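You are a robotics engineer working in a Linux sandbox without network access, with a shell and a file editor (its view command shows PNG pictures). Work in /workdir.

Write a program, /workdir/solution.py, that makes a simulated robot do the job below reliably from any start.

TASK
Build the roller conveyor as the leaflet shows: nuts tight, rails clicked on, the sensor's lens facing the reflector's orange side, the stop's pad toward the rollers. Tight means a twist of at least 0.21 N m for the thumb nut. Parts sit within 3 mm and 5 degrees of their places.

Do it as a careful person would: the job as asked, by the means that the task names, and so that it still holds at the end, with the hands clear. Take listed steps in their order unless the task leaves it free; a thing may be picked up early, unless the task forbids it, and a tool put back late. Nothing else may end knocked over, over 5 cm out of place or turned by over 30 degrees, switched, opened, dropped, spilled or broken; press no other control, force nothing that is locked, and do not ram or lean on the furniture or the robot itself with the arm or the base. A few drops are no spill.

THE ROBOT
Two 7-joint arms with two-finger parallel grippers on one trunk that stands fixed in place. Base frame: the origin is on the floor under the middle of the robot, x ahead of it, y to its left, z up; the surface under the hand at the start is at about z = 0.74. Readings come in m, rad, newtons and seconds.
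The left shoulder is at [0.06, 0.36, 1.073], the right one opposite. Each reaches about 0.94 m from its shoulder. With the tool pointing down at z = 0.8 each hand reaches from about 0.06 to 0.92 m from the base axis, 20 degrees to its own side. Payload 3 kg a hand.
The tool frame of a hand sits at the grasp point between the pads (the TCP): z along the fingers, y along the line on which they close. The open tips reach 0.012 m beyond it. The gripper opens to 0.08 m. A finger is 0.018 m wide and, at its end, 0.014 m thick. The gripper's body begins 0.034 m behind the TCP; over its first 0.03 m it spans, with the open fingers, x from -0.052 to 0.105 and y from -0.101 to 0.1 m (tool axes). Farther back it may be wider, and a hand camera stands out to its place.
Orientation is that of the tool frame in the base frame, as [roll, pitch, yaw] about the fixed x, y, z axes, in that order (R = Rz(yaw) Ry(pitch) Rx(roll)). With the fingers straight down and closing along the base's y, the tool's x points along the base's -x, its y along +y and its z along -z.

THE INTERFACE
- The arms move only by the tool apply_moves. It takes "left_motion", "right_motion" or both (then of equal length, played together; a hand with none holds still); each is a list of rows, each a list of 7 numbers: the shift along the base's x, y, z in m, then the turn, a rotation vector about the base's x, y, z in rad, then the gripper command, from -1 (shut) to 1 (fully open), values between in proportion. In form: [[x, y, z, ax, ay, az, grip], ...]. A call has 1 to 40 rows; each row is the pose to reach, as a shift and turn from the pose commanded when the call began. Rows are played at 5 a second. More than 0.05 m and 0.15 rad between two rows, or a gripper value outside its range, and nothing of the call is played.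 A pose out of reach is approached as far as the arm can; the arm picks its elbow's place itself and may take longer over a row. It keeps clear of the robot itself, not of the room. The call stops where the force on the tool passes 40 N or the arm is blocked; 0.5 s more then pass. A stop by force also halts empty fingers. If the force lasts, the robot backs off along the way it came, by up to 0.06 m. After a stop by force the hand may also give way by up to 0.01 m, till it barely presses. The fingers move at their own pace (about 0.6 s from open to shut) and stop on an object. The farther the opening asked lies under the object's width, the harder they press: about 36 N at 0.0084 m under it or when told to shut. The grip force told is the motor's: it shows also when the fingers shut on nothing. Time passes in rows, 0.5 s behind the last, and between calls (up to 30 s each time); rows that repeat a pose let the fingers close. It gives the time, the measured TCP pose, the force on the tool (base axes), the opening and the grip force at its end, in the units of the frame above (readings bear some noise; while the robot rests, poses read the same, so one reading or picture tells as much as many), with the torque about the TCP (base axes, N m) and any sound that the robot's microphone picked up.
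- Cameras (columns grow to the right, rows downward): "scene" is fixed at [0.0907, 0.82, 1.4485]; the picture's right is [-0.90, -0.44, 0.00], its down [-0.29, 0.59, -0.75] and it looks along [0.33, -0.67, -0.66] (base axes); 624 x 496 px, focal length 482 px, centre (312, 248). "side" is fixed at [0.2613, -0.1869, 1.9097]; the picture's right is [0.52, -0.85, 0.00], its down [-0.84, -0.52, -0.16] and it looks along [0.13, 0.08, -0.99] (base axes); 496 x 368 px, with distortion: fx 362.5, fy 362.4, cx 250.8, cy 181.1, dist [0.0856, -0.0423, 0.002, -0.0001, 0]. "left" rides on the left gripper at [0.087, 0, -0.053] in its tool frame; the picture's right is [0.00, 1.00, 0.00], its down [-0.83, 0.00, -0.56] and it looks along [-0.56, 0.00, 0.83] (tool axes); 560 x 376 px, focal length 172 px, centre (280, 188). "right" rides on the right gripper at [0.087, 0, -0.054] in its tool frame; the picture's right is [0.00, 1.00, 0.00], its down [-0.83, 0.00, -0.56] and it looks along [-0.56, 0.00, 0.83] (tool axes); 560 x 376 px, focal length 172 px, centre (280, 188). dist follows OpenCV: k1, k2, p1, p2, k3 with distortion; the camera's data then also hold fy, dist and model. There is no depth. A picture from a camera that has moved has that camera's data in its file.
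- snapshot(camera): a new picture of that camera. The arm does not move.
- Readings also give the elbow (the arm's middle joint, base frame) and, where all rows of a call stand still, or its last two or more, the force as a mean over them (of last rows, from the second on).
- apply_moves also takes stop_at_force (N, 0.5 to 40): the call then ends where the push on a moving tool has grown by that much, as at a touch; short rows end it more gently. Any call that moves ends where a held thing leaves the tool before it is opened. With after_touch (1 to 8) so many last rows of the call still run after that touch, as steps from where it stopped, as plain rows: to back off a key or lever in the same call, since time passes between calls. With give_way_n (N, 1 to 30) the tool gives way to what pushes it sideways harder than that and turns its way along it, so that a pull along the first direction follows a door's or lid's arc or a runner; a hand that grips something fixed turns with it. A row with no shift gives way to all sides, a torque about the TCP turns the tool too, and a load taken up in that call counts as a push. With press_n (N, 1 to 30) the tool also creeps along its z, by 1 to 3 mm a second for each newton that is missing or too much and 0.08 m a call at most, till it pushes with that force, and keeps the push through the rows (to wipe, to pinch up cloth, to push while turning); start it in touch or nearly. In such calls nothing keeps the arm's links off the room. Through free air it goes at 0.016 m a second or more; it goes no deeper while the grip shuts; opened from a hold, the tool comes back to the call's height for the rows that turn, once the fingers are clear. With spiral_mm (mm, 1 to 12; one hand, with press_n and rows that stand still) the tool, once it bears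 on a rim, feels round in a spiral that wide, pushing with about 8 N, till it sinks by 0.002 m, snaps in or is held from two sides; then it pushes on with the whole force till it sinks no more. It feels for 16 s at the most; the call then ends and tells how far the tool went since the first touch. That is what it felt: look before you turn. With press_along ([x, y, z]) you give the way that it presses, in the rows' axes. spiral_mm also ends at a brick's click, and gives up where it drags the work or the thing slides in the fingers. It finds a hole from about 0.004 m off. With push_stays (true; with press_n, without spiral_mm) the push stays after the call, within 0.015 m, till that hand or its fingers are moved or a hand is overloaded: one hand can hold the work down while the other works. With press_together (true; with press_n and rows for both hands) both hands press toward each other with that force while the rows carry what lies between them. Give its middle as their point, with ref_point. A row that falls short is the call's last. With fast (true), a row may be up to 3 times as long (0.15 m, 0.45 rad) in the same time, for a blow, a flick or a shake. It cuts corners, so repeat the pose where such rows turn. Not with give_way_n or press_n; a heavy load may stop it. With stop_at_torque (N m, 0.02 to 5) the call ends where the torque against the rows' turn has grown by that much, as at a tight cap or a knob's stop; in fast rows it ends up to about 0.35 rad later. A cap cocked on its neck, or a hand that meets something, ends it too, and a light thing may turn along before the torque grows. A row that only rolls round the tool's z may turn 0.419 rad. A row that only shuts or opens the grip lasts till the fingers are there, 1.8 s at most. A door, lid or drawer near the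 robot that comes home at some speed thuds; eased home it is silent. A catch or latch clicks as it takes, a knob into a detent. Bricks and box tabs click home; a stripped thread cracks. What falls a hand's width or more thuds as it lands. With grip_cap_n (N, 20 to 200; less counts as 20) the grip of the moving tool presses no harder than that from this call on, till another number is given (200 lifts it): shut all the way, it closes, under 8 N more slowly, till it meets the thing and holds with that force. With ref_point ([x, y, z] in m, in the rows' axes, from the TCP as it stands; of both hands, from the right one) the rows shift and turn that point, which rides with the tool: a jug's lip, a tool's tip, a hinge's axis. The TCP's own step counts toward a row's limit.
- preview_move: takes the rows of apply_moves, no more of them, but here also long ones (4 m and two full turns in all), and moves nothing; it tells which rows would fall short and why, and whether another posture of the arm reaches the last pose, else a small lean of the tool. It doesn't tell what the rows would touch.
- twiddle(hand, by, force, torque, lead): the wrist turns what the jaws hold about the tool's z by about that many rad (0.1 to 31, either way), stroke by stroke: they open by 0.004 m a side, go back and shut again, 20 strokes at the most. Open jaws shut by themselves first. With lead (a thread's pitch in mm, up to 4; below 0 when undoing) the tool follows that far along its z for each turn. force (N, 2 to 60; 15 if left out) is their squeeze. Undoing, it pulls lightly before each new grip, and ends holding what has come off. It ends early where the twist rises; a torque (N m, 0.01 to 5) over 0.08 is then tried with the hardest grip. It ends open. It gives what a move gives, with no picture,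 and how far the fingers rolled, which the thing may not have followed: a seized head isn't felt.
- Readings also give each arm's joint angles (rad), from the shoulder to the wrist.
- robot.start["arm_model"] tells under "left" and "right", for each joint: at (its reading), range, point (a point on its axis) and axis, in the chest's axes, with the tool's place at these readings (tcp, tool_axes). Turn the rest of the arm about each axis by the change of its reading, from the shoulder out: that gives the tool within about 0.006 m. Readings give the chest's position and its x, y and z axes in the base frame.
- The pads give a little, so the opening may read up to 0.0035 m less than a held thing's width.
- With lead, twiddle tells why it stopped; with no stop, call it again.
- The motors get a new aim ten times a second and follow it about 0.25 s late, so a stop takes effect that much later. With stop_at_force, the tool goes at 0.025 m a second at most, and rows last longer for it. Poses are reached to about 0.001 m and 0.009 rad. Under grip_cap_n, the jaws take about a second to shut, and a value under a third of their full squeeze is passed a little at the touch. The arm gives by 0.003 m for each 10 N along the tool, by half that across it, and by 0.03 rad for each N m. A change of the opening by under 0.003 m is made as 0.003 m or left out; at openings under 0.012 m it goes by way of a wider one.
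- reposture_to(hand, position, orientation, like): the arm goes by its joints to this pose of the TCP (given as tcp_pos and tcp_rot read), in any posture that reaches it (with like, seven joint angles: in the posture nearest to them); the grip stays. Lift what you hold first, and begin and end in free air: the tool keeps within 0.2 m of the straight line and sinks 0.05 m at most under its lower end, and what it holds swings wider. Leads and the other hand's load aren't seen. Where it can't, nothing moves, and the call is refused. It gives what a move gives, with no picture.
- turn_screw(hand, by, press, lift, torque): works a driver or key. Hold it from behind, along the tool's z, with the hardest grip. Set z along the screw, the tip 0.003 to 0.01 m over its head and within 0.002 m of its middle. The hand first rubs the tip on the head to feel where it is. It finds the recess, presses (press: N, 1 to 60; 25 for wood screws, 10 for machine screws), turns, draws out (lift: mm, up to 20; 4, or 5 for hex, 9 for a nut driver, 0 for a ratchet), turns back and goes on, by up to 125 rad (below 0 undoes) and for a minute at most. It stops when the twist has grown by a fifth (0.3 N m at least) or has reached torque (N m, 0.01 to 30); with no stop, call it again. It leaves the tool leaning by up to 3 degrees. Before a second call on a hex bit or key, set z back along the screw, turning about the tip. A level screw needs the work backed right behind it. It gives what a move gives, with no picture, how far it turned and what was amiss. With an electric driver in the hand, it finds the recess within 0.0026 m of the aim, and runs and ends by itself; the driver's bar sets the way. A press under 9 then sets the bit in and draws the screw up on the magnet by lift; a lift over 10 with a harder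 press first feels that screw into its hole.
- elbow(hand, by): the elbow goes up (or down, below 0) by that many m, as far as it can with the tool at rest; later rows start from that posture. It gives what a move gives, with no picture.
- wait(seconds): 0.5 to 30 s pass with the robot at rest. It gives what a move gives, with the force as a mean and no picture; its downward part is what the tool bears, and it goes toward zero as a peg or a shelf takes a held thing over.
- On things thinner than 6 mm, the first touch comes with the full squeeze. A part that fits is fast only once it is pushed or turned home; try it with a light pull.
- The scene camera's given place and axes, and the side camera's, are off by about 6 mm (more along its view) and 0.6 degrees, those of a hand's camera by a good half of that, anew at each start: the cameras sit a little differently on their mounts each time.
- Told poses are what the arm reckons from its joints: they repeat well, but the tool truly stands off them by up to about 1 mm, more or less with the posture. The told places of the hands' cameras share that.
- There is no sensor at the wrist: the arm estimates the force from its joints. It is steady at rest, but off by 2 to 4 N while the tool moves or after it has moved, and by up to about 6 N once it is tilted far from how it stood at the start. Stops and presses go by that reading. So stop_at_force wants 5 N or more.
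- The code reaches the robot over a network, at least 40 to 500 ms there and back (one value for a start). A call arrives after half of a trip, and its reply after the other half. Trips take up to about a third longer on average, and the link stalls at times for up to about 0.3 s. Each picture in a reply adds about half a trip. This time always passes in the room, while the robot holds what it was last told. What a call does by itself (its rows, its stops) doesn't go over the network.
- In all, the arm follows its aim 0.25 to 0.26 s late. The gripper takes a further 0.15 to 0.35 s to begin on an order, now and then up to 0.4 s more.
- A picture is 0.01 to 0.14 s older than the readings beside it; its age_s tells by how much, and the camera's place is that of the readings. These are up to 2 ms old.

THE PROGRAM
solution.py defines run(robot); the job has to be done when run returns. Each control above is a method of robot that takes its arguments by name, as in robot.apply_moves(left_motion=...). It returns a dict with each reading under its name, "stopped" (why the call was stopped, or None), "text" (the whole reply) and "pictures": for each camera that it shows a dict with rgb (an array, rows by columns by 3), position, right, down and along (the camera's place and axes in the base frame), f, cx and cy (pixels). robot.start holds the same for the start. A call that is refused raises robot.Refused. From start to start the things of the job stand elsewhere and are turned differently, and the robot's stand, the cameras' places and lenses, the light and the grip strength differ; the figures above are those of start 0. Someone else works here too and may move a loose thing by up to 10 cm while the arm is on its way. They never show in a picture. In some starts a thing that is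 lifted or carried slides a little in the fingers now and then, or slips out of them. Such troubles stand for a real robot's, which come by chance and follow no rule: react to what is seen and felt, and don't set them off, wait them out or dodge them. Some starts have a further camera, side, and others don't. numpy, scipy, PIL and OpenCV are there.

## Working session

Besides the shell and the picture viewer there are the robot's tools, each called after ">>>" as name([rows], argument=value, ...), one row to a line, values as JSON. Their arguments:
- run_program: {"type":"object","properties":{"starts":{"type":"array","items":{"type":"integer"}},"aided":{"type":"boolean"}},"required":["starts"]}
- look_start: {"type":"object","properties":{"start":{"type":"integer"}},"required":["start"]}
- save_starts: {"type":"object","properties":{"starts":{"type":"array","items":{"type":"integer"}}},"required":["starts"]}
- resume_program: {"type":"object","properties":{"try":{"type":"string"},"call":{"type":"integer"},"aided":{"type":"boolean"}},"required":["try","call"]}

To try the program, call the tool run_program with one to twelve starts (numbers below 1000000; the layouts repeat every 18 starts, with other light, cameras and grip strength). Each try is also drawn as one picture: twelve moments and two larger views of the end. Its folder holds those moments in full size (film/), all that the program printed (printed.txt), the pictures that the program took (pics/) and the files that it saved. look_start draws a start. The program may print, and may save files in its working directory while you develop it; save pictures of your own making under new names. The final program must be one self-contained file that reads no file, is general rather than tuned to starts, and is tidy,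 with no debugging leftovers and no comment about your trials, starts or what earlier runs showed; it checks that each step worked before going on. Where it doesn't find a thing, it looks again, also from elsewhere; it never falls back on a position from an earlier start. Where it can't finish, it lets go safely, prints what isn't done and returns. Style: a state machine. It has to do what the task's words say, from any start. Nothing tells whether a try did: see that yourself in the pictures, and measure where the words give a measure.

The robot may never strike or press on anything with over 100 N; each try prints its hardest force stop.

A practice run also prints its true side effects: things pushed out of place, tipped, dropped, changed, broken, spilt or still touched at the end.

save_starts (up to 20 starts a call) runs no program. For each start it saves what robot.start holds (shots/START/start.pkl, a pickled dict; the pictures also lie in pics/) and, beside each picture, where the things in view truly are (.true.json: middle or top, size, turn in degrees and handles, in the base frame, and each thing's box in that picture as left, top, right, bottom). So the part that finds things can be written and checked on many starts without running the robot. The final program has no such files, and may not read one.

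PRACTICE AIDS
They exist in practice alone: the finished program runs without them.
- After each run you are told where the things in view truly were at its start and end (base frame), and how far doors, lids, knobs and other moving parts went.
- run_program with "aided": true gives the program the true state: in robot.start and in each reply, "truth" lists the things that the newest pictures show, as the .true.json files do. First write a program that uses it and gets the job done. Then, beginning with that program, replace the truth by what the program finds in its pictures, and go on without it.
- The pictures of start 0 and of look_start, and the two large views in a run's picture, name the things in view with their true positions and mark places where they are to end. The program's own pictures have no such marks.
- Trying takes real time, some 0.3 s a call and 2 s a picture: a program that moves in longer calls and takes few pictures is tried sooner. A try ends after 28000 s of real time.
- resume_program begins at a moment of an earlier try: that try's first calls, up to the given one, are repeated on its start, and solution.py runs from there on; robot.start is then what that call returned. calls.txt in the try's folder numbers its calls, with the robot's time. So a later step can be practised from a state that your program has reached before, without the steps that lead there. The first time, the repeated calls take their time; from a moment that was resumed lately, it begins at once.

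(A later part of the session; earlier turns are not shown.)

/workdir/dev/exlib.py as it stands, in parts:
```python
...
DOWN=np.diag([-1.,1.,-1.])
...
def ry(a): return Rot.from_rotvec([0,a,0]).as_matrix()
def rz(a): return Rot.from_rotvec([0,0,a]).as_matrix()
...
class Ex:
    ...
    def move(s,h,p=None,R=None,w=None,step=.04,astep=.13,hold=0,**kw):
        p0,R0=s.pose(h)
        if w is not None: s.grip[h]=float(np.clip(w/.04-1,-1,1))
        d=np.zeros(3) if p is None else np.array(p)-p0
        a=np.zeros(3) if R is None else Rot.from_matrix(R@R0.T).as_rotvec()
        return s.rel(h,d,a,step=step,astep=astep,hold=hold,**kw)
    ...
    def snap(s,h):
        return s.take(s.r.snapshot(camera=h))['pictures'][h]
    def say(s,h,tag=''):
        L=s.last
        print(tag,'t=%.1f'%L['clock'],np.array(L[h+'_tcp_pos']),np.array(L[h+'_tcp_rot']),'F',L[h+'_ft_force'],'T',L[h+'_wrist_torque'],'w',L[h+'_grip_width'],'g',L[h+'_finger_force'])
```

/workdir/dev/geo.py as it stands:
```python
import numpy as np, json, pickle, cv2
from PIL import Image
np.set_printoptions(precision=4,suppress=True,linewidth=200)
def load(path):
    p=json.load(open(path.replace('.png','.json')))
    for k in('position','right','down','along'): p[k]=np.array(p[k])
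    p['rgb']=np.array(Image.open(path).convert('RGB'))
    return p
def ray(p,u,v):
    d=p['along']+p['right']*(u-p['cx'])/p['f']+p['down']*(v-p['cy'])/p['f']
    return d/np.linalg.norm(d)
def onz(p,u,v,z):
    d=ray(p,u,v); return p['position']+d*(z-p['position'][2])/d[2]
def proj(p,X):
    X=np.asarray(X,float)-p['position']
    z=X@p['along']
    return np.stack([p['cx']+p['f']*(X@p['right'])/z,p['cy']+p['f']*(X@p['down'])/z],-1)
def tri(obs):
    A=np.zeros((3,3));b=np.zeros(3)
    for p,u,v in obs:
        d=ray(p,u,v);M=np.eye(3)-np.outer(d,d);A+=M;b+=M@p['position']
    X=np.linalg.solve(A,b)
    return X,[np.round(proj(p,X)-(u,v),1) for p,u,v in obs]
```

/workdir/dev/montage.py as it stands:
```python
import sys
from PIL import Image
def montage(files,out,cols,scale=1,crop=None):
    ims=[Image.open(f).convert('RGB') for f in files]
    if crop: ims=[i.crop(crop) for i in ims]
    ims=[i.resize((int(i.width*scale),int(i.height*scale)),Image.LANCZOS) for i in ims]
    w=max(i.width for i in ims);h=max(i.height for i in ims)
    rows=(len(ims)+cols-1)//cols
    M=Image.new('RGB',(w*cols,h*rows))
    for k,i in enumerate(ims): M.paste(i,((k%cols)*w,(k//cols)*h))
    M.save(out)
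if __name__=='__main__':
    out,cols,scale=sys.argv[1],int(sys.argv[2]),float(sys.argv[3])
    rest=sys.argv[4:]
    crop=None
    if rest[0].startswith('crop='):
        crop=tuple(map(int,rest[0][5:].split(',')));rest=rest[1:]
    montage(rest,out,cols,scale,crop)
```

View /workdir/v/a.png

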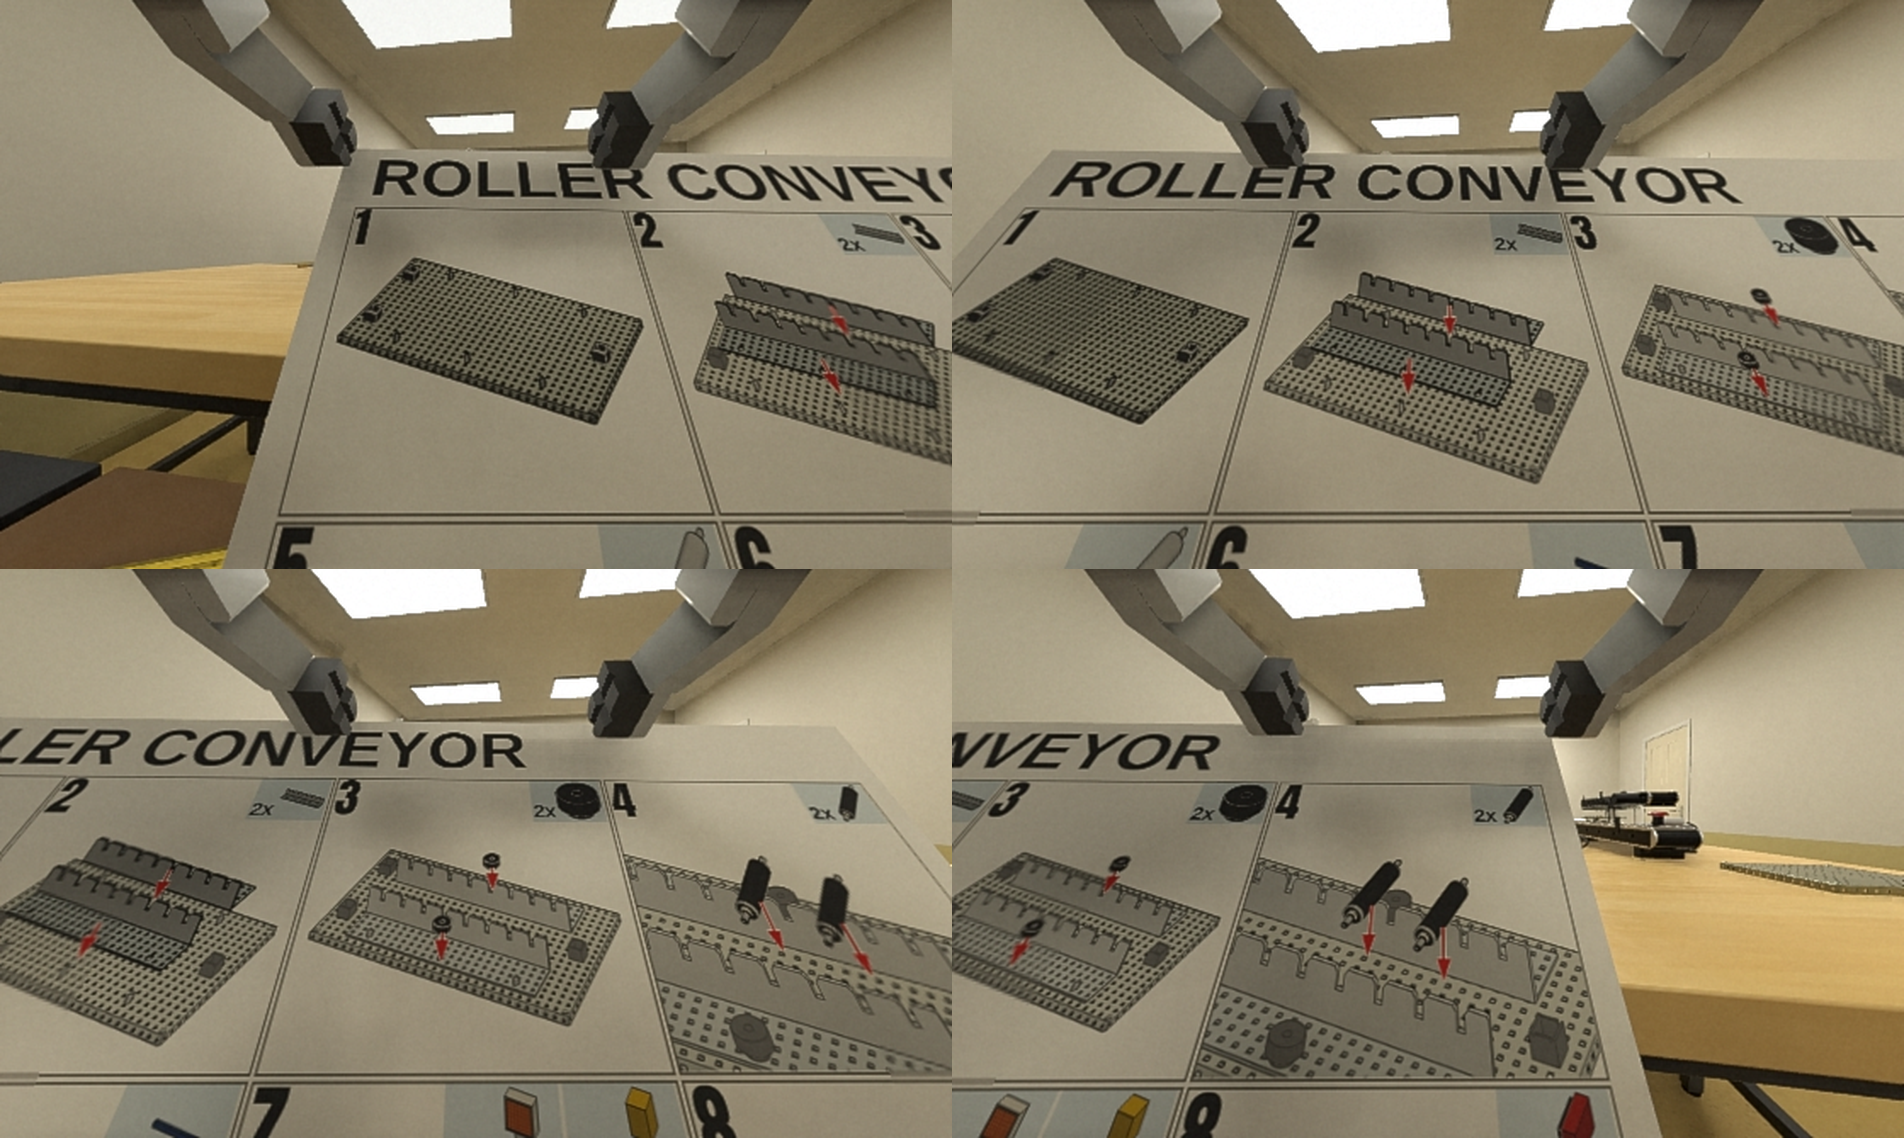

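View /workdir/v/b.png

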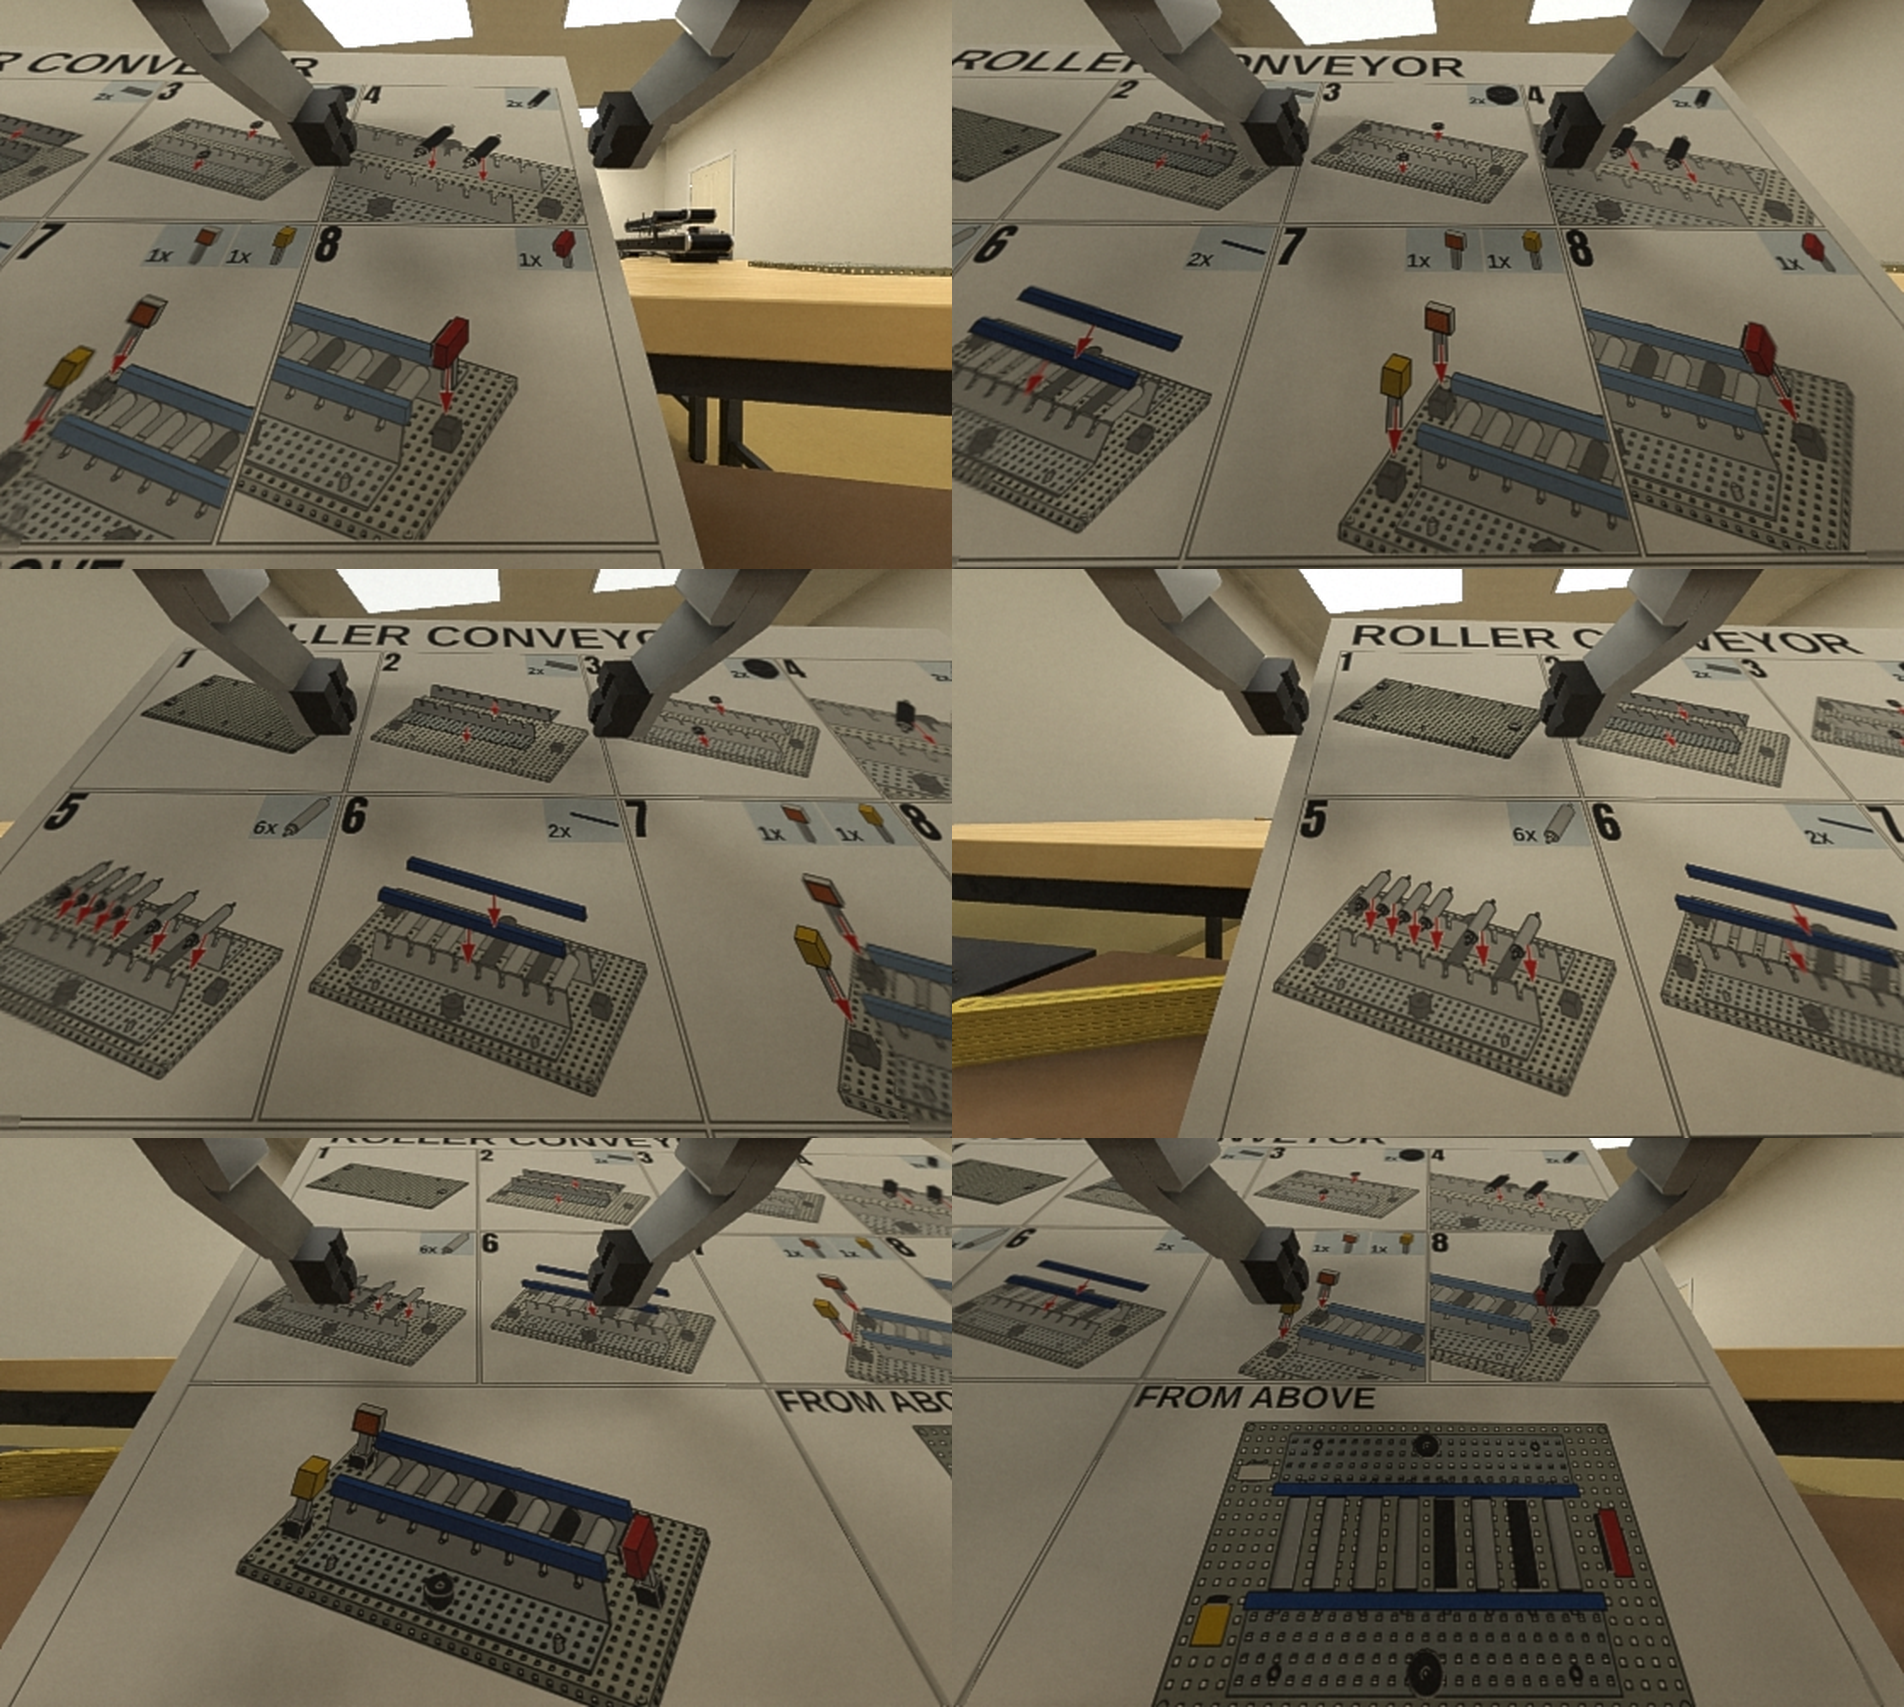

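```bash
cd /workdir && cat >> dev/exlib.py <<'E'
CAM=np.array([.087,0,-.0535])
def campose(c,yaw=0,tilt=0):
    R=rz(yaw*D)@ry(tilt*D)@DOWN
    return np.array(c)-R@CAM,R
def view(e,h,c,yaw=0,tilt=0):
    p,R=campose(c,yaw,tilt)
    e.move(h,p,R,hold=1); e.say(h,'view %s %s %s'%(c,yaw,tilt))
    return e.snap(h)
E
cat dev/exlib.py - > solution.py <<'E'
def run(robot):
    e=Ex(robot)
    e.move('right',[.4,-.5,1.05])
    for c,y,t in [((.45,.3,.98),0,30),((.48,0,.98),0,30),((.45,.05,.89),0,10),((.49,.1,.90),-90,10),((.49,-.05,.9),-90,20),((.55,.05,.93),-150,0),((.45,0,.9),-45,0),((.49,0,.9),80,10),
                  ((.42,.13,.87),80,0),((.42,.25,.89),0,20),((.40,.33,.875),-90,0),((.52,.33,.875),-90,0),((.27,.2,.875),0,0),((.24,.08,.89),0,10),((.3,.1,.9),-90,10)]:
        view(e,'left',c,y,t)
    e.move('left',[.4,.5,1.05],DOWN)
    for c,y,t in [((.45,-.35,.98),0,30),((.48,-.1,.98),0,30),((.45,-.1,.89),0,10),((.49,-.15,.90),90,10),((.55,-.1,.93),150,0),((.45,-.1,.9),45,0),((.49,0,.9),-80,10),
                  ((.33,-.02,.9),0,10),((.25,-.05,.89),0,0),((.32,-.15,.89),90,0),((.42,-.06,.89),170,0),((.40,-.3,.9),45,10),((.30,-.36,.85),0,0),((.45,-.44,.85),90,0),((.64,-.28,.91),90,0),((.55,-.19,.91),0,0),((.60,-.09,.91),-80,0)]:
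        view(e,'right',c,y,t)
E
```

```text
(no output)
```

>>> run_program(starts=[0], aided=true)

```text
start 0: the program ran to its end; ended at 96 s after 66 calls; force stops 0; side effects: none; picture: runs/004_start0/film.png
truly, at the start (base frame, m): side frame middle [0.475, 0.225, 0.766], turned 175.0 degrees; side frame middle [0.413, 0.431, 0.766], turned 132.0 degrees; steel roller middle [0.428, -0.189, 0.763], turned -6.0 degrees; steel roller middle [0.425, -0.323, 0.756], turned -77.0 degrees; steel roller middle [0.463, -0.002, 0.763], turned 73.0 degrees; steel roller middle [0.375, -0.498, 0.75], turned -97.0 degrees; rubber roller middle [0.307, -0.215, 0.75], turned 100.0 degrees; steel roller middle [0.522, -0.117, 0.763], turned 32.0 degrees; rubber roller middle [0.555, -0.246, 0.75], turned 96.0 degrees; steel roller middle [0.773, -0.24, 0.75], turned -150.0 degrees; light sensor middle [0.311, -0.063, 0.763], turned -66.0 degrees; reflector middle [0.64, -0.185, 0.782], turned 151.0 degrees; end stop middle [0.335, 0.005, 0.775], turned -92.0 degrees; thumb nut middle [0.294, 0.114, 0.749], turned -12.0 degrees; guide rail middle [0.497, -0.399, 0.749], turned 3.0 degrees; thumb nut middle [0.312, 0.051, 0.749], turned -107.0 degrees
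truly, at the end (base frame, m): side frame middle [0.475, 0.225, 0.766], turned 175.0 degrees; side frame middle [0.413, 0.431, 0.766], turned 132.0 degrees; steel roller middle [0.428, -0.189, 0.763], turned -6.0 degrees; steel roller middle [0.425, -0.323, 0.756], turned -77.0 degrees; steel roller middle [0.463, -0.002, 0.763], turned 73.0 degrees; steel roller middle [0.375, -0.498, 0.75], turned -97.0 degrees; rubber roller middle [0.307, -0.215, 0.75], turned 100.0 degrees; steel roller middle [0.522, -0.117, 0.763], turned 32.0 degrees; rubber roller middle [0.555, -0.246, 0.75], turned 96.0 degrees; steel roller middle [0.773, -0.24, 0.75], turned -150.0 degrees; light sensor middle [0.311, -0.063, 0.763], turned -66.0 degrees; reflector middle [0.64, -0.185, 0.782], turned 151.0 degrees; end stop middle [0.335, 0.005, 0.775], turned -92.0 degrees; thumb nut middle [0.294, 0.114, 0.749], turned -12.0 degrees; guide rail middle [0.497, -0.399, 0.749], turned 3.0 degrees; thumb nut middle [0.312, 0.051, 0.749], turned -107.0 degrees
3.14  -0.172  1.569] F [-1.2, 0.3, -1.3] T [-0.24, 0.08, -0.27] w 0.0801 g 0.2
view (0.45, -0.35, 0.98) 0 30 t=48.0 [ 0.4988 -0.3501  0.8903] [ 3.142 -0.522  3.142] F [-0.5, 2.0, -1.0] T [-0.13, 0.08, 0.11] w 0.0801 g 0.1
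view (0.48, -0.1, 0.98) 0 30 t=50.4 [ 0.5281 -0.1002  0.8905] [ 3.142 -0.52   3.142] F [-0.1, 1.0, -1.4] T [0.01, 0.02, 0.15] w 0.0801 g 0.2
view (0.45, -0.1, 0.89) 0 10 t=51.9 [ 0.5266 -0.0999  0.8217] [-3.14  -0.182  3.138] F [0.1, -0.2, -1.1] T [-0.02, -0.17, -0.07] w 0.0801 g 0.0
view (0.49, -0.15, 0.9) 90 10 t=55.4 [ 0.4903 -0.0732  0.8324] [ 3.14  -0.174 -1.569] F [0.7, 1.7, 0.3] T [-0.07, -0.02, -0.18] w 0.0801 g 0.1
view (0.55, -0.1, 0.93) 150 0 t=58.0 [ 0.4747 -0.0573  0.8771] [ 3.142  0.    -0.527] F [-0.5, 0.1, -2.0] T [0.0, -0.11, -0.13] w 0.0801 g 0.0
view (0.45, -0.1, 0.9) 45 0 t=61.9 [ 0.5119 -0.0383  0.8462] [ 3.138  0.005 -2.357] F [0.7, 1.6, -1.4] T [-0.06, 0.02, -0.11] w 0.0801 g 0.0
view (0.49, 0, 0.9) -80 10 t=66.2 [ 0.503  -0.0748  0.8322] [-3.139 -0.178  1.747] F [-0.5, 0.7, -1.4] T [0.02, -0.07, 0.06] w 0.0801 g 0.0
view (0.33, -0.02, 0.9) 0 10 t=69.2 [ 0.4064 -0.0202  0.8318] [-3.14  -0.172 -3.138] F [-0.5, 0.3, -1.2] T [0.0, -0.1, 0.0] w 0.0801 g 0.0
view (0.25, -0.05, 0.89) 0 0 t=70.6 [ 0.3367 -0.05    0.8371] [ 3.14  -0.002  3.142] F [0.1, -0.1, 0.1] T [0.09, 0.02, 0.01] w 0.0801 g 0.0
view (0.32, -0.15, 0.89) 90 0 t=74.1 [ 0.3202 -0.0626  0.8361] [ 3.136 -0.002 -1.573] F [-1.1, 0.6, -2.0] T [-0.1, -0.04, -0.1] w 0.0801 g 0.0
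view (0.42, -0.06, 0.89) 170 0 t=77.2 [ 0.3344 -0.0448  0.8368] [-3.138  0.003 -0.176] F [-0.8, 1.9, -0.9] T [-0.08, -0.28, -0.09] w 0.0801 g 0.0
view (0.4, -0.3, 0.9) 45 10 t=81.4 [ 0.4541 -0.2466  0.8318] [-3.14  -0.174 -2.356] F [-1.0, 1.4, -2.0] T [-0.1, -0.07, -0.09] w 0.0801 g 0.1
view (0.3, -0.36, 0.85) 0 0 t=83.7 [ 0.3864 -0.3605  0.7966] [-3.142 -0.002  3.142] F [-1.5, 0.4, -1.4] T [-0.01, -0.27, 0.03] w 0.0801 g 0.1
view (0.45, -0.44, 0.85) 90 0 t=87.2 [ 0.4503 -0.3525  0.7962] [-3.14  -0.002 -1.567] F [-0.9, 1.2, -0.9] T [-0.13, -0.08, 0.04] w 0.0801 g 0.2
view (0.64, -0.28, 0.91) 90 0 t=89.5 [ 0.6404 -0.1919  0.8568] [-3.141 -0.002 -1.567] F [-1.0, 1.5, -1.2] T [-0.16, -0.26, -0.06] w 0.0801 g 0.1
view (0.55, -0.19, 0.91) 0 0 t=93.0 [ 0.6369 -0.1904  0.8569] [3.136 0.007 3.135] F [-0.2, -0.1, 0.1] T [-0.01, -0.09, -0.06] w 0.0801 g 0.0
view (0.6, -0.09, 0.91) -80 0 t=96.0 [ 0.6149 -0.1763  0.8561] [ 3.141 -0.003  1.745] F [-0.9, 1.0, -0.5] T [-0.06, -0.04, -0.1] w 0.0801 g 0.0
```

```bash
cd /workdir; L=($(ls runs/004_start0/pics/*left.png)); R=($(ls runs/004_start0/pics/*right.png)); echo ${L[@]##*/} ${R[@]##*/}; python3 dev/montage.py v/a.png 2 1.7 crop=0,0,560,335 ${L[1]} ${L[2]} ${L[3]} ${L[4]} ${L[9]} ${L[12]};  python3 dev/montage.py v/b.png 2 1.7 crop=0,0,560,335 ${R[1]} ${R[9]} ${R[10]} ${R[11]} ${R[14]} ${R[17]}
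```

```text
000_left.png 003_left.png 006_left.png 008_left.png 010_left.png 013_left.png 015_left.png 018_left.png 020_left.png 023_left.png 025_left.png 028_left.png 030_left.png 032_left.png 035_left.png 037_left.png 000_right.png 041_right.png 043_right.png 046_right.png 048_right.png 051_right.png 053_right.png 056_right.png 058_right.png 060_right.png 063_right.png 065_right.png 068_right.png 070_right.png 073_right.png 075_right.png 078_right.png 080_right.png
```

View /workdir/v/a.png

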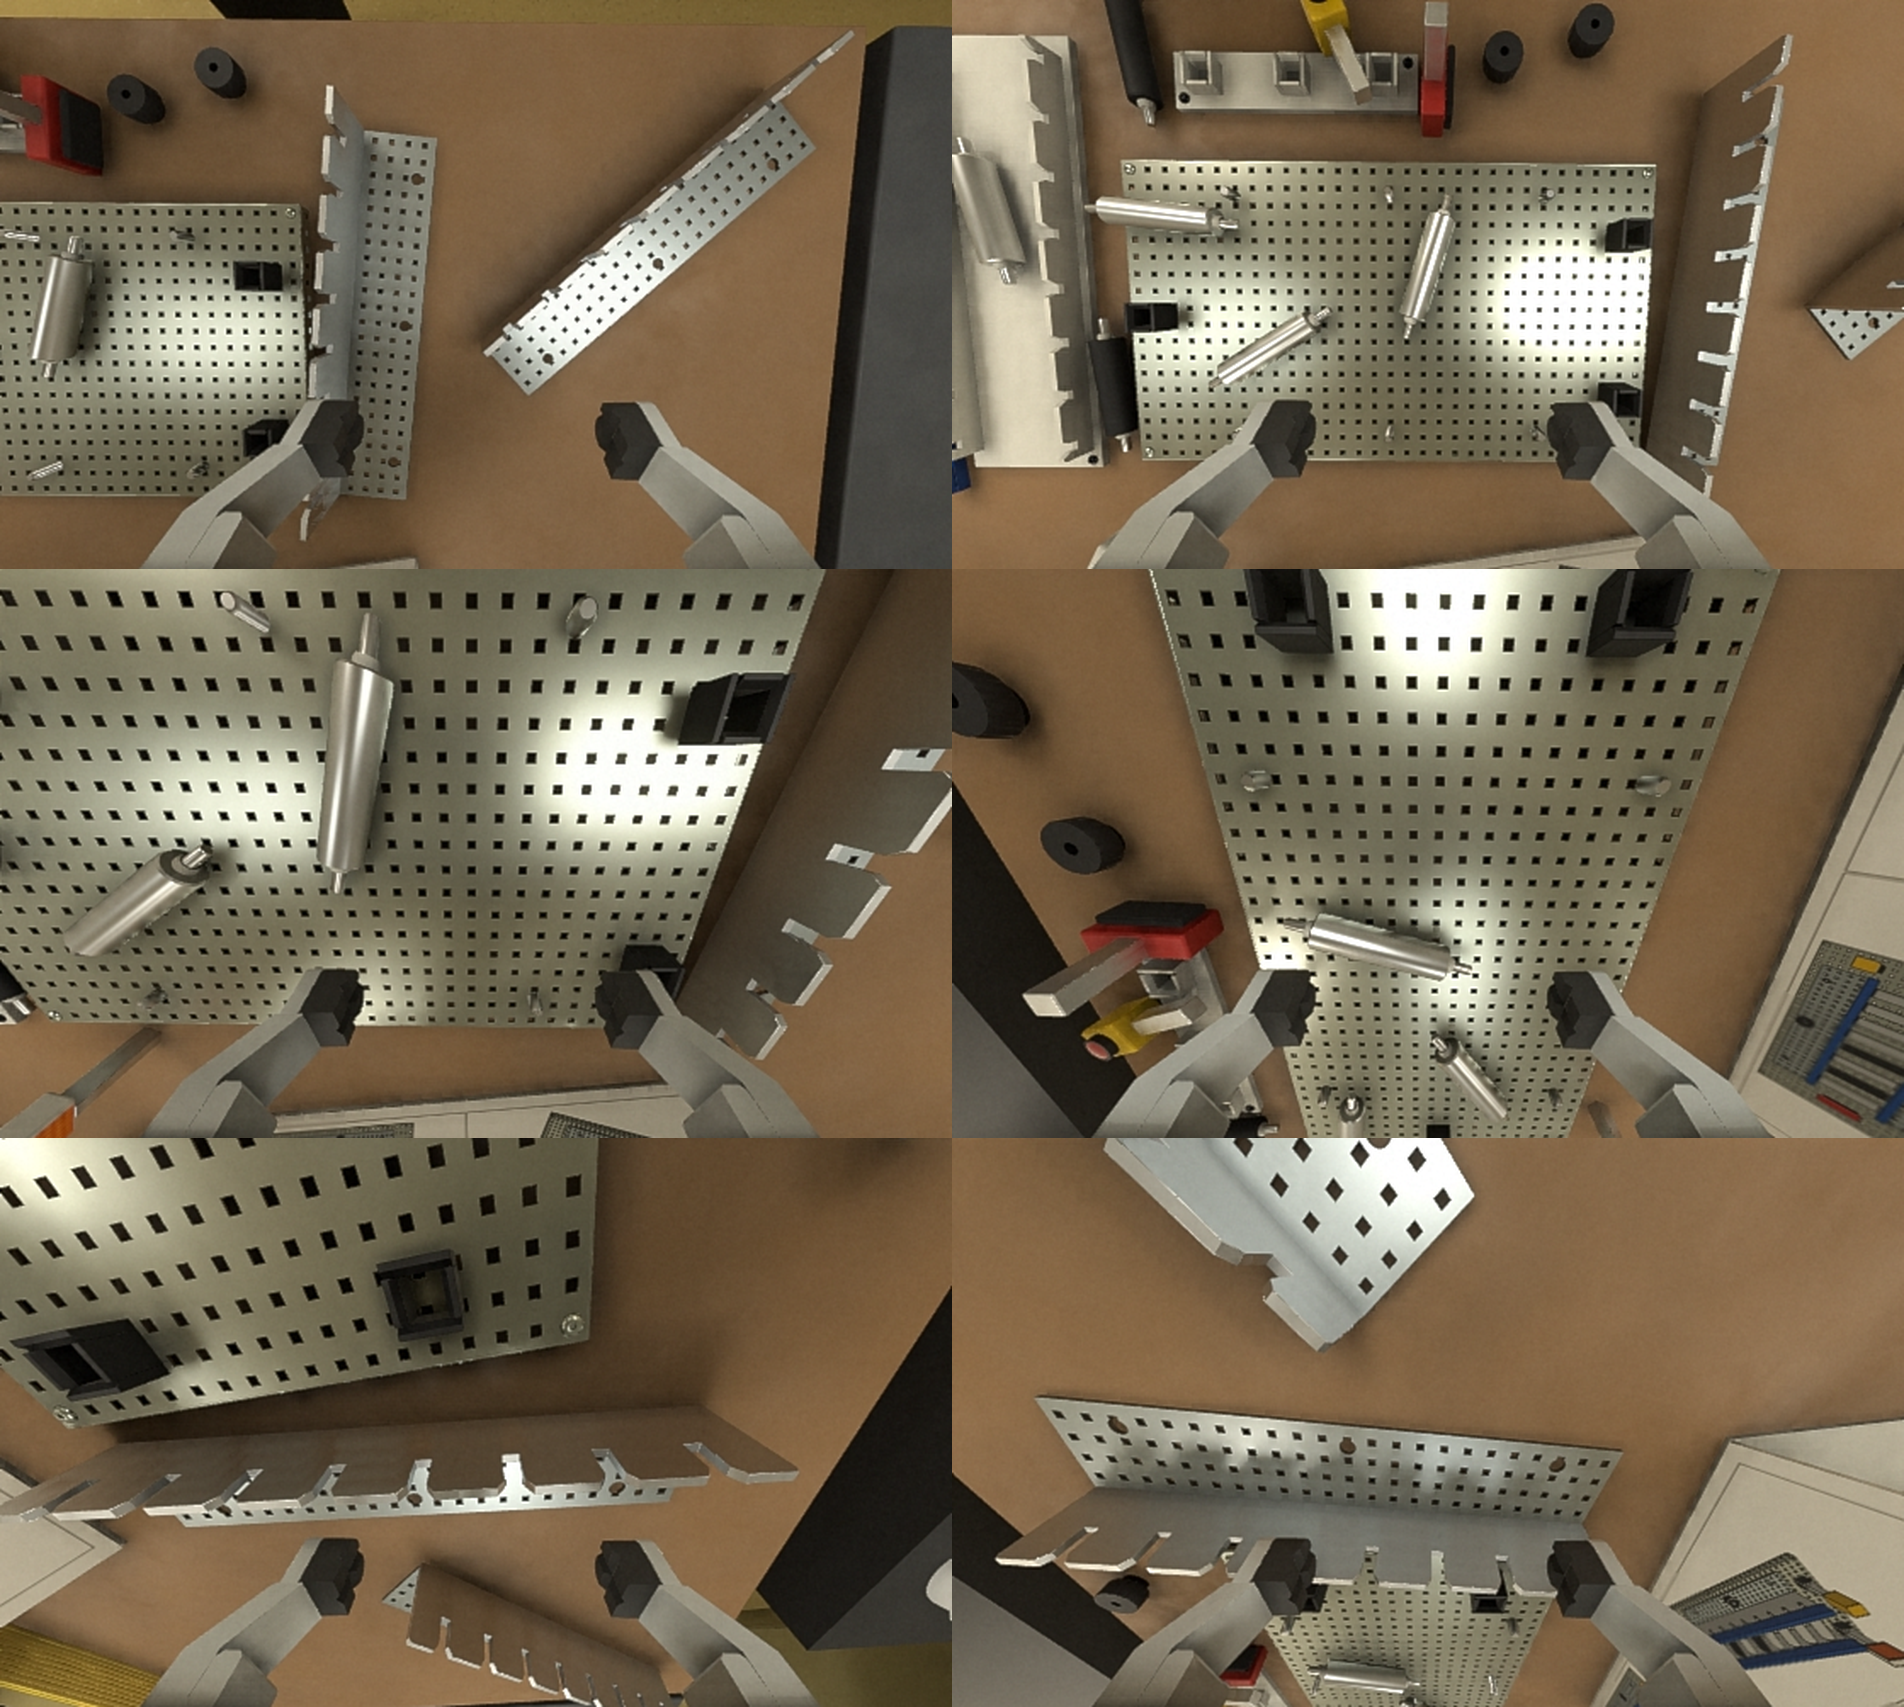

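View /workdir/v/b.png

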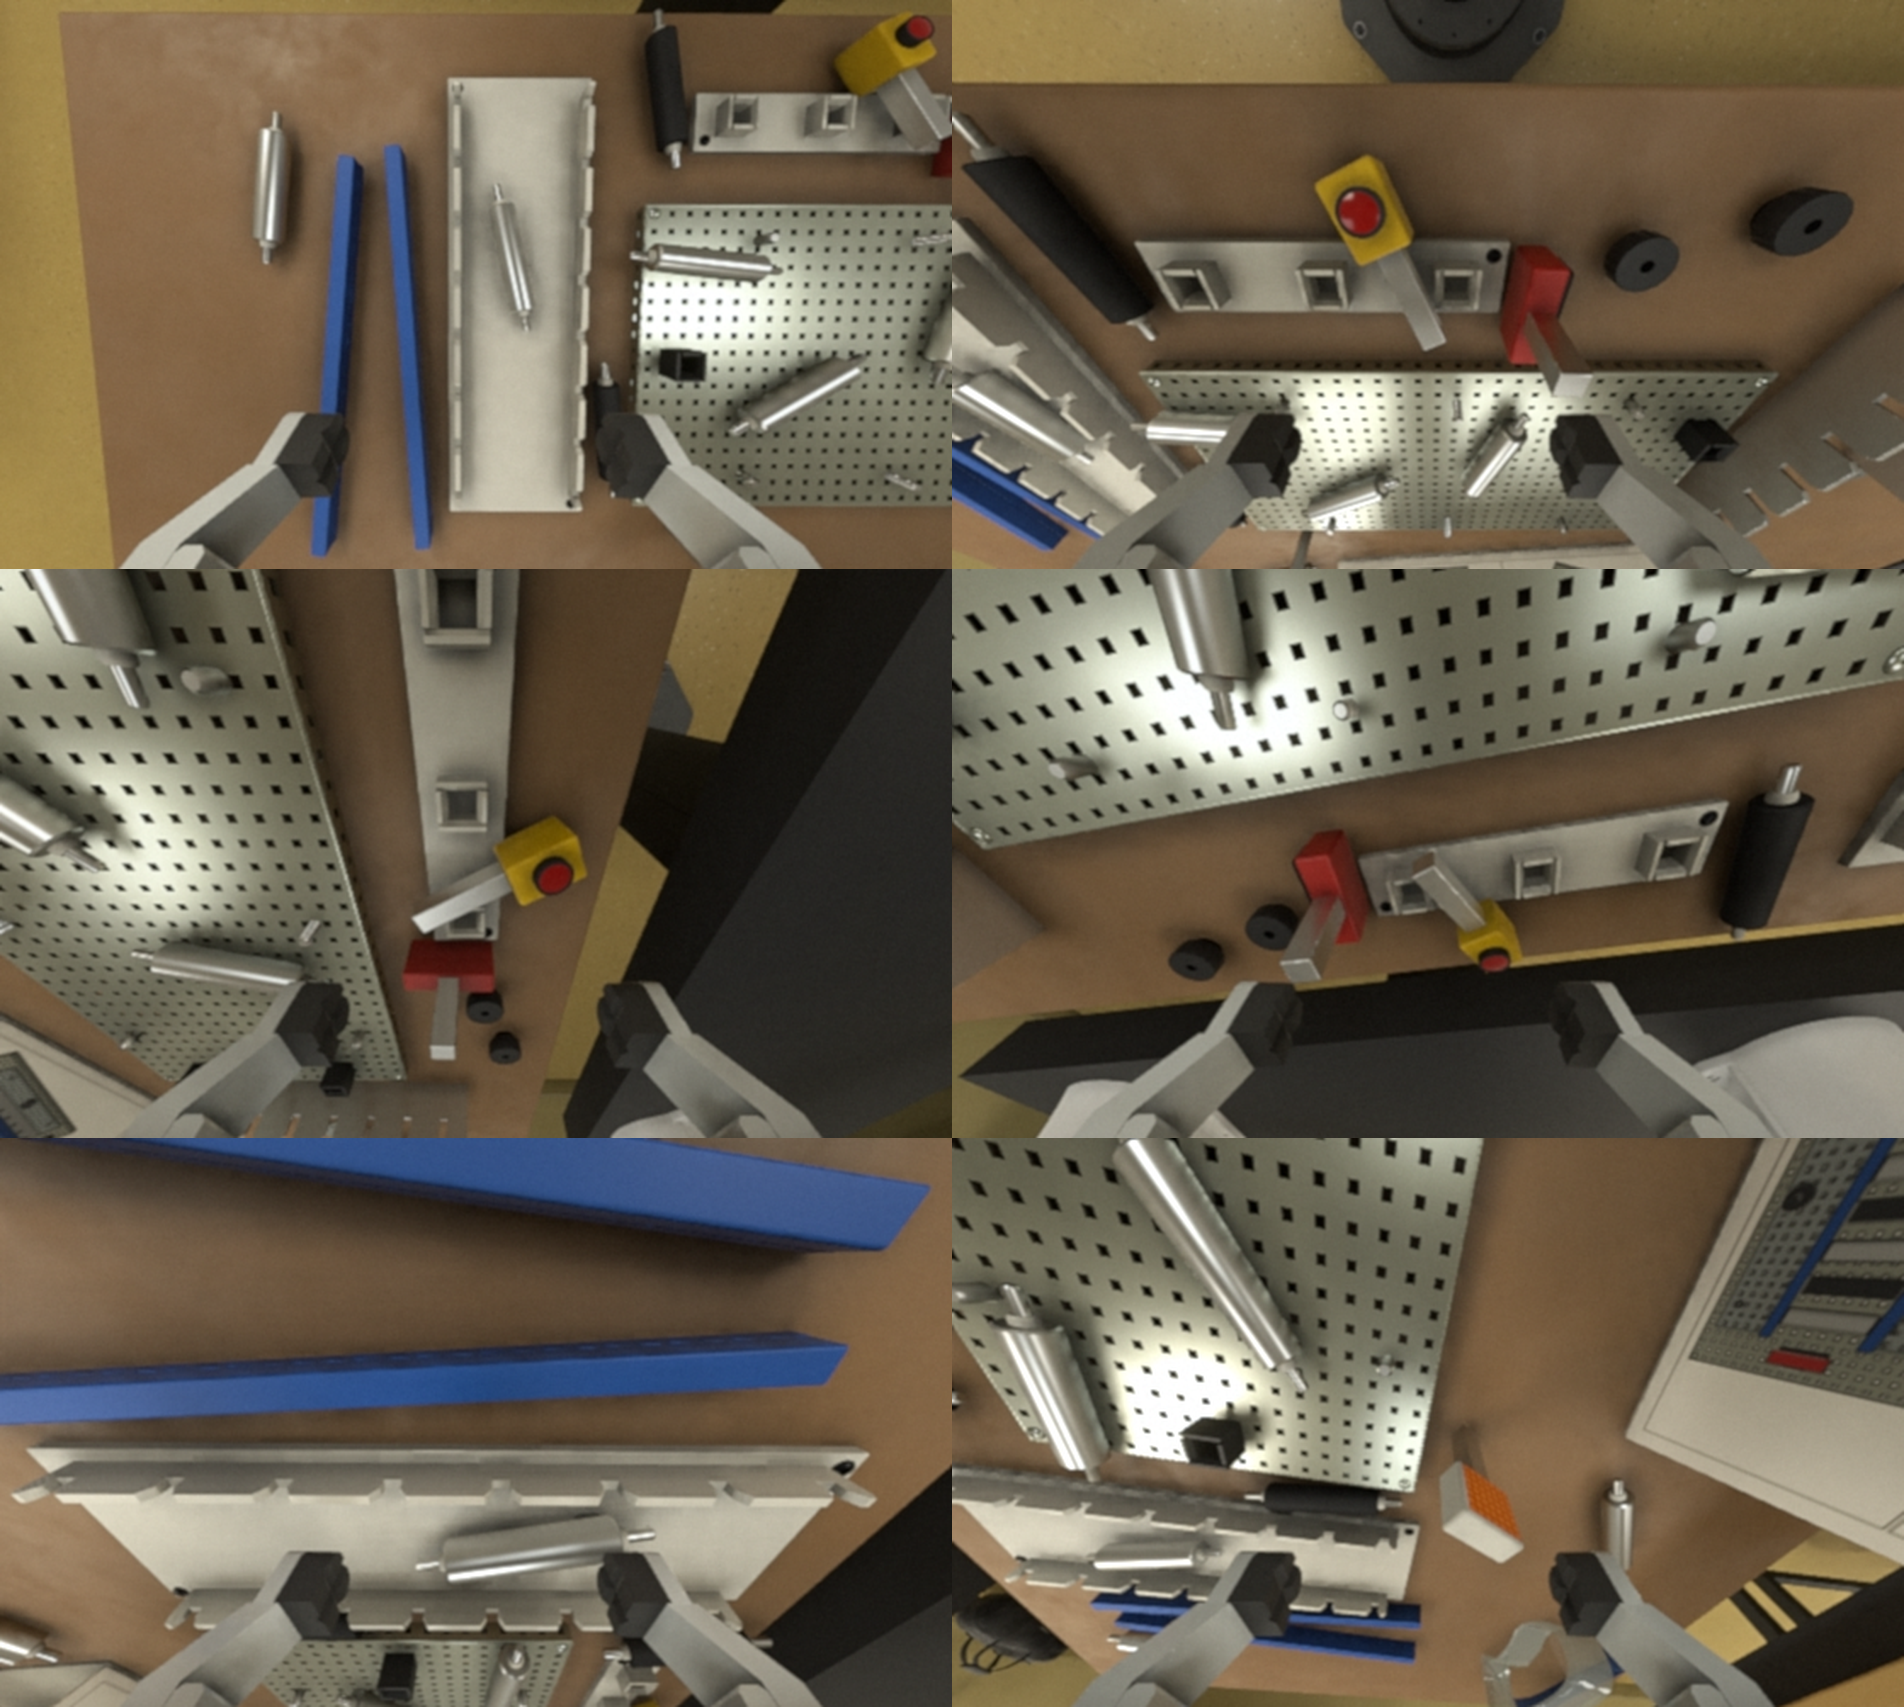

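```bash
cd /workdir/dev && cat > cal0.py <<'E'
from geo import *
import glob,sys
from scipy import ndimage as ndi
from scipy.optimize import least_squares
from scipy.spatial.transform import Rotation as Rot
def ortho(p,x0,x1,y0,y1,z,res,img=None):
    xs=np.arange(x0,x1,res);ys=np.arange(y0,y1,res)
    X=np.stack([*np.meshgrid(xs,ys,indexing='ij'),np.full((len(xs),len(ys)),z)],-1)
    uv=proj(p,X).astype(np.float32); dep=(X-p['position'])@p['along']
    uv[dep<.01]=-99
    im=cv2.remap(p['rgb'] if img is None else img,uv[...,0],uv[...,1],cv2.INTER_CUBIC)
    ok=(uv[...,0]>2)&(uv[...,0]<557)&(uv[...,1]>2)&(uv[...,1]<330)
    return im,ok,X,dep
def holes(p,box,z=.753):
    res=.0005
    im,ok,X,dep=ortho(p,*box,z,res,p['rgb'].astype(np.float32).mean(2))
    a=cv2.GaussianBlur(im,(0,0),3);b=cv2.GaussianBlur(im,(0,0),9)
    s=(b-a)/(b+5)
    ok=ndi.binary_erosion(ok,iterations=10)
    pk=(s==ndi.maximum_filter(s,13))&(s>.25)&ok&(dep<.26)
    pk[[0,-1]]=0;pk[:,[0,-1]]=0
    i,j=np.nonzero(pk)
    di=.5*(s[i-1,j]-s[i+1,j])/(s[i-1,j]+s[i+1,j]-2*s[i,j]);dj=.5*(s[i,j-1]-s[i,j+1])/(s[i,j-1]+s[i,j+1]-2*s[i,j])
    P=X[i,j]+np.stack([di*res,dj*res,0*di],1)
    return P,proj(p,P)
def corr(p,c):
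    q=dict(p);A=np.stack([p['right'],p['down'],p['along']],1)
    q['position']=p['position']+A@c[:3];A=A@Rot.from_rotvec(c[3:6]).as_matrix()
    q['right'],q['down'],q['along']=A.T
    if len(c)>6: q['f']=p['f']+c[6];q['cx']=p['cx']+c[7];q['cy']=p['cy']+c[8]
    return q
if __name__=='__main__':
  out={}
  for h in('left','right'):
    fs=sorted(glob.glob(f'../runs/004_start0/pics/*{h}.png'))
    ps=[load(f) for f in fs]
    H=[holes(p,(.375,.6,-.22,.165)) for p in ps]
    pitch=.0127
    keep=[k for k in range(len(ps)) if len(H[k][0])>60]
    for k in keep:
        P=H[k][0];z=np.exp(2j*np.pi*P[:,:2]/pitch).mean(0);print(fs[k][-13:],len(P),np.abs(z),np.angle(z)/2/np.pi*12.7)
    P=H[keep[2]][0];o=np.angle(np.exp(2j*np.pi*P[:,:2]/pitch).mean(0))/2/np.pi*pitch
    o+=np.round((np.array([.49,-.03])-o)/pitch)*pitch
    for free in (0,1):
      x=np.r_[np.zeros(6),0,-.5,-.5,o,.753,0,pitch]
      def model(x,ij):
        c,s=np.cos(x[12]),np.sin(x[12])
        return np.c_[x[9:11]+x[13]*ij@np.array([[c,s],[-s,c]]),np.full(len(ij),x[11])]
      for it,tol in enumerate((.005,.003,.002,.001,.001)):
        M=[]
        for k in keep:
            q=corr(ps[k],x[:9]);P=np.array([onz(q,u,v,x[11]) for u,v in H[k][1]])
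            c,s=np.cos(x[12]),np.sin(x[12])
            ij=np.round((P[:,:2]-x[9:11])@np.array([[c,-s],[s,c]])/x[13]);g=np.linalg.norm(model(x,ij)-P,axis=1)<tol
            M.append((k,ij[g],H[k][1][g]))
        idx=[0,1,2,3,4,5,9,10,11,12]+([6,7,8,13] if free else [])
        def res(y):
            z=x.copy();z[idx]=y
            return np.concatenate([(proj(corr(ps[k],z[:9]),model(z,ij))-uv).ravel() for k,ij,uv in M])
        r=least_squares(res,x[idx],loss='soft_l1',f_scale=.3,x_scale='jac');x[idx]=r.x
      print(h,'t',x[:3]*1000,'r',np.degrees(x[3:6]),'f',x[6:9],'plate',x[9:12]*1000,np.degrees(x[12]),x[13]*1000,'rms',np.sqrt(np.mean(r.fun**2)))
      if not free: out[h]=x.copy()
    for k,ij,uv in M:
        q=corr(ps[k],x[:9]);P=np.array([onz(q,u,v,x[11]) for u,v in uv]);d=(P-model(x,ij))*1000
        print(fs[k][-13:],len(ij),d.mean(0)[:2],d.std(0)[:2],ij.min(0),ij.max(0))
  pickle.dump(out,open('cal0.pkl','wb'))
E
python3 cal0.py
```

```text
/003_left.png 272 [0.8091 0.7548] [5.5927 4.8749]
/006_left.png 451 [0.7679 0.558 ] [-5.9524 -2.9272]
/008_left.png 385 [0.8159 0.6845] [ 5.9031 -2.9119]
/010_left.png 411 [0.7299 0.6689] [-1.2884  0.1883]
/013_left.png 291 [0.7381 0.6504] [-0.5535  0.6548]
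/015_left.png 375 [0.8975 0.8537] [ 3.2721 -2.3779]
/018_left.png 347 [0.8142 0.909 ] [-4.541  0.935]
/020_left.png 270 [0.8293 0.7958] [-3.8882  5.1106]
/023_left.png 79 [0.8417 0.8894] [-3.9385  3.7645]
/025_left.png 172 [0.7437 0.7349] [-5.9157  5.7763]
/028_left.png 87 [0.7268 0.7173] [-1.5054 -1.3928]
/030_left.png 104 [0.7481 0.7876] [-2.2945 -0.3565]
/032_left.png 210 [0.6834 0.8785] [ 4.7444 -4.3685]
/035_left.png 225 [0.6232 0.6562] [-4.5322 -4.6657]
/037_left.png 304 [0.7383 0.5615] [ 2.224  -1.2917]
left t [-1.3736 -2.1011  1.9934] r [ 0.1139  0.4929 -0.3265] f [ 0.  -0.5 -0.5] plate [487.3802 -27.3134 752.5381] 0.03672426910602472 12.7 rms 0.34907055607689974
left t [-1.4489 -3.7329  2.6421] r [-0.0305  0.3636 -0.3464] f [ 1.4804 -0.8355 -0.9072] plate [486.9596 -27.0443 750.8963] 0.018541562594572868 12.646823400191977 rms 0.30969245325441186
/003_left.png 252 [0.0332 0.0694] [0.3308 0.1929] [-8. -3.] [ 8. 15.]
/006_left.png 237 [ 0.1388 -0.1415] [0.4037 0.5155] [ -8. -14.] [8. 8.]
/008_left.png 308 [0.0517 0.1258] [0.2879 0.2941] [-7. -9.] [ 8. 14.]Traceback (most recent call last):
  File "/workdir/dev/cal0.py", line 64, in <module>
    q=corr(ps[k],x[:9]);P=np.array([onz(q,u,v,x[11]) for u,v in uv]);d=(P-model(x,ij))*1000
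                                                                        ~^~~~~~~~~~~~
ValueError: operands could not be broadcast together with shapes (0,) (0,3) 
```

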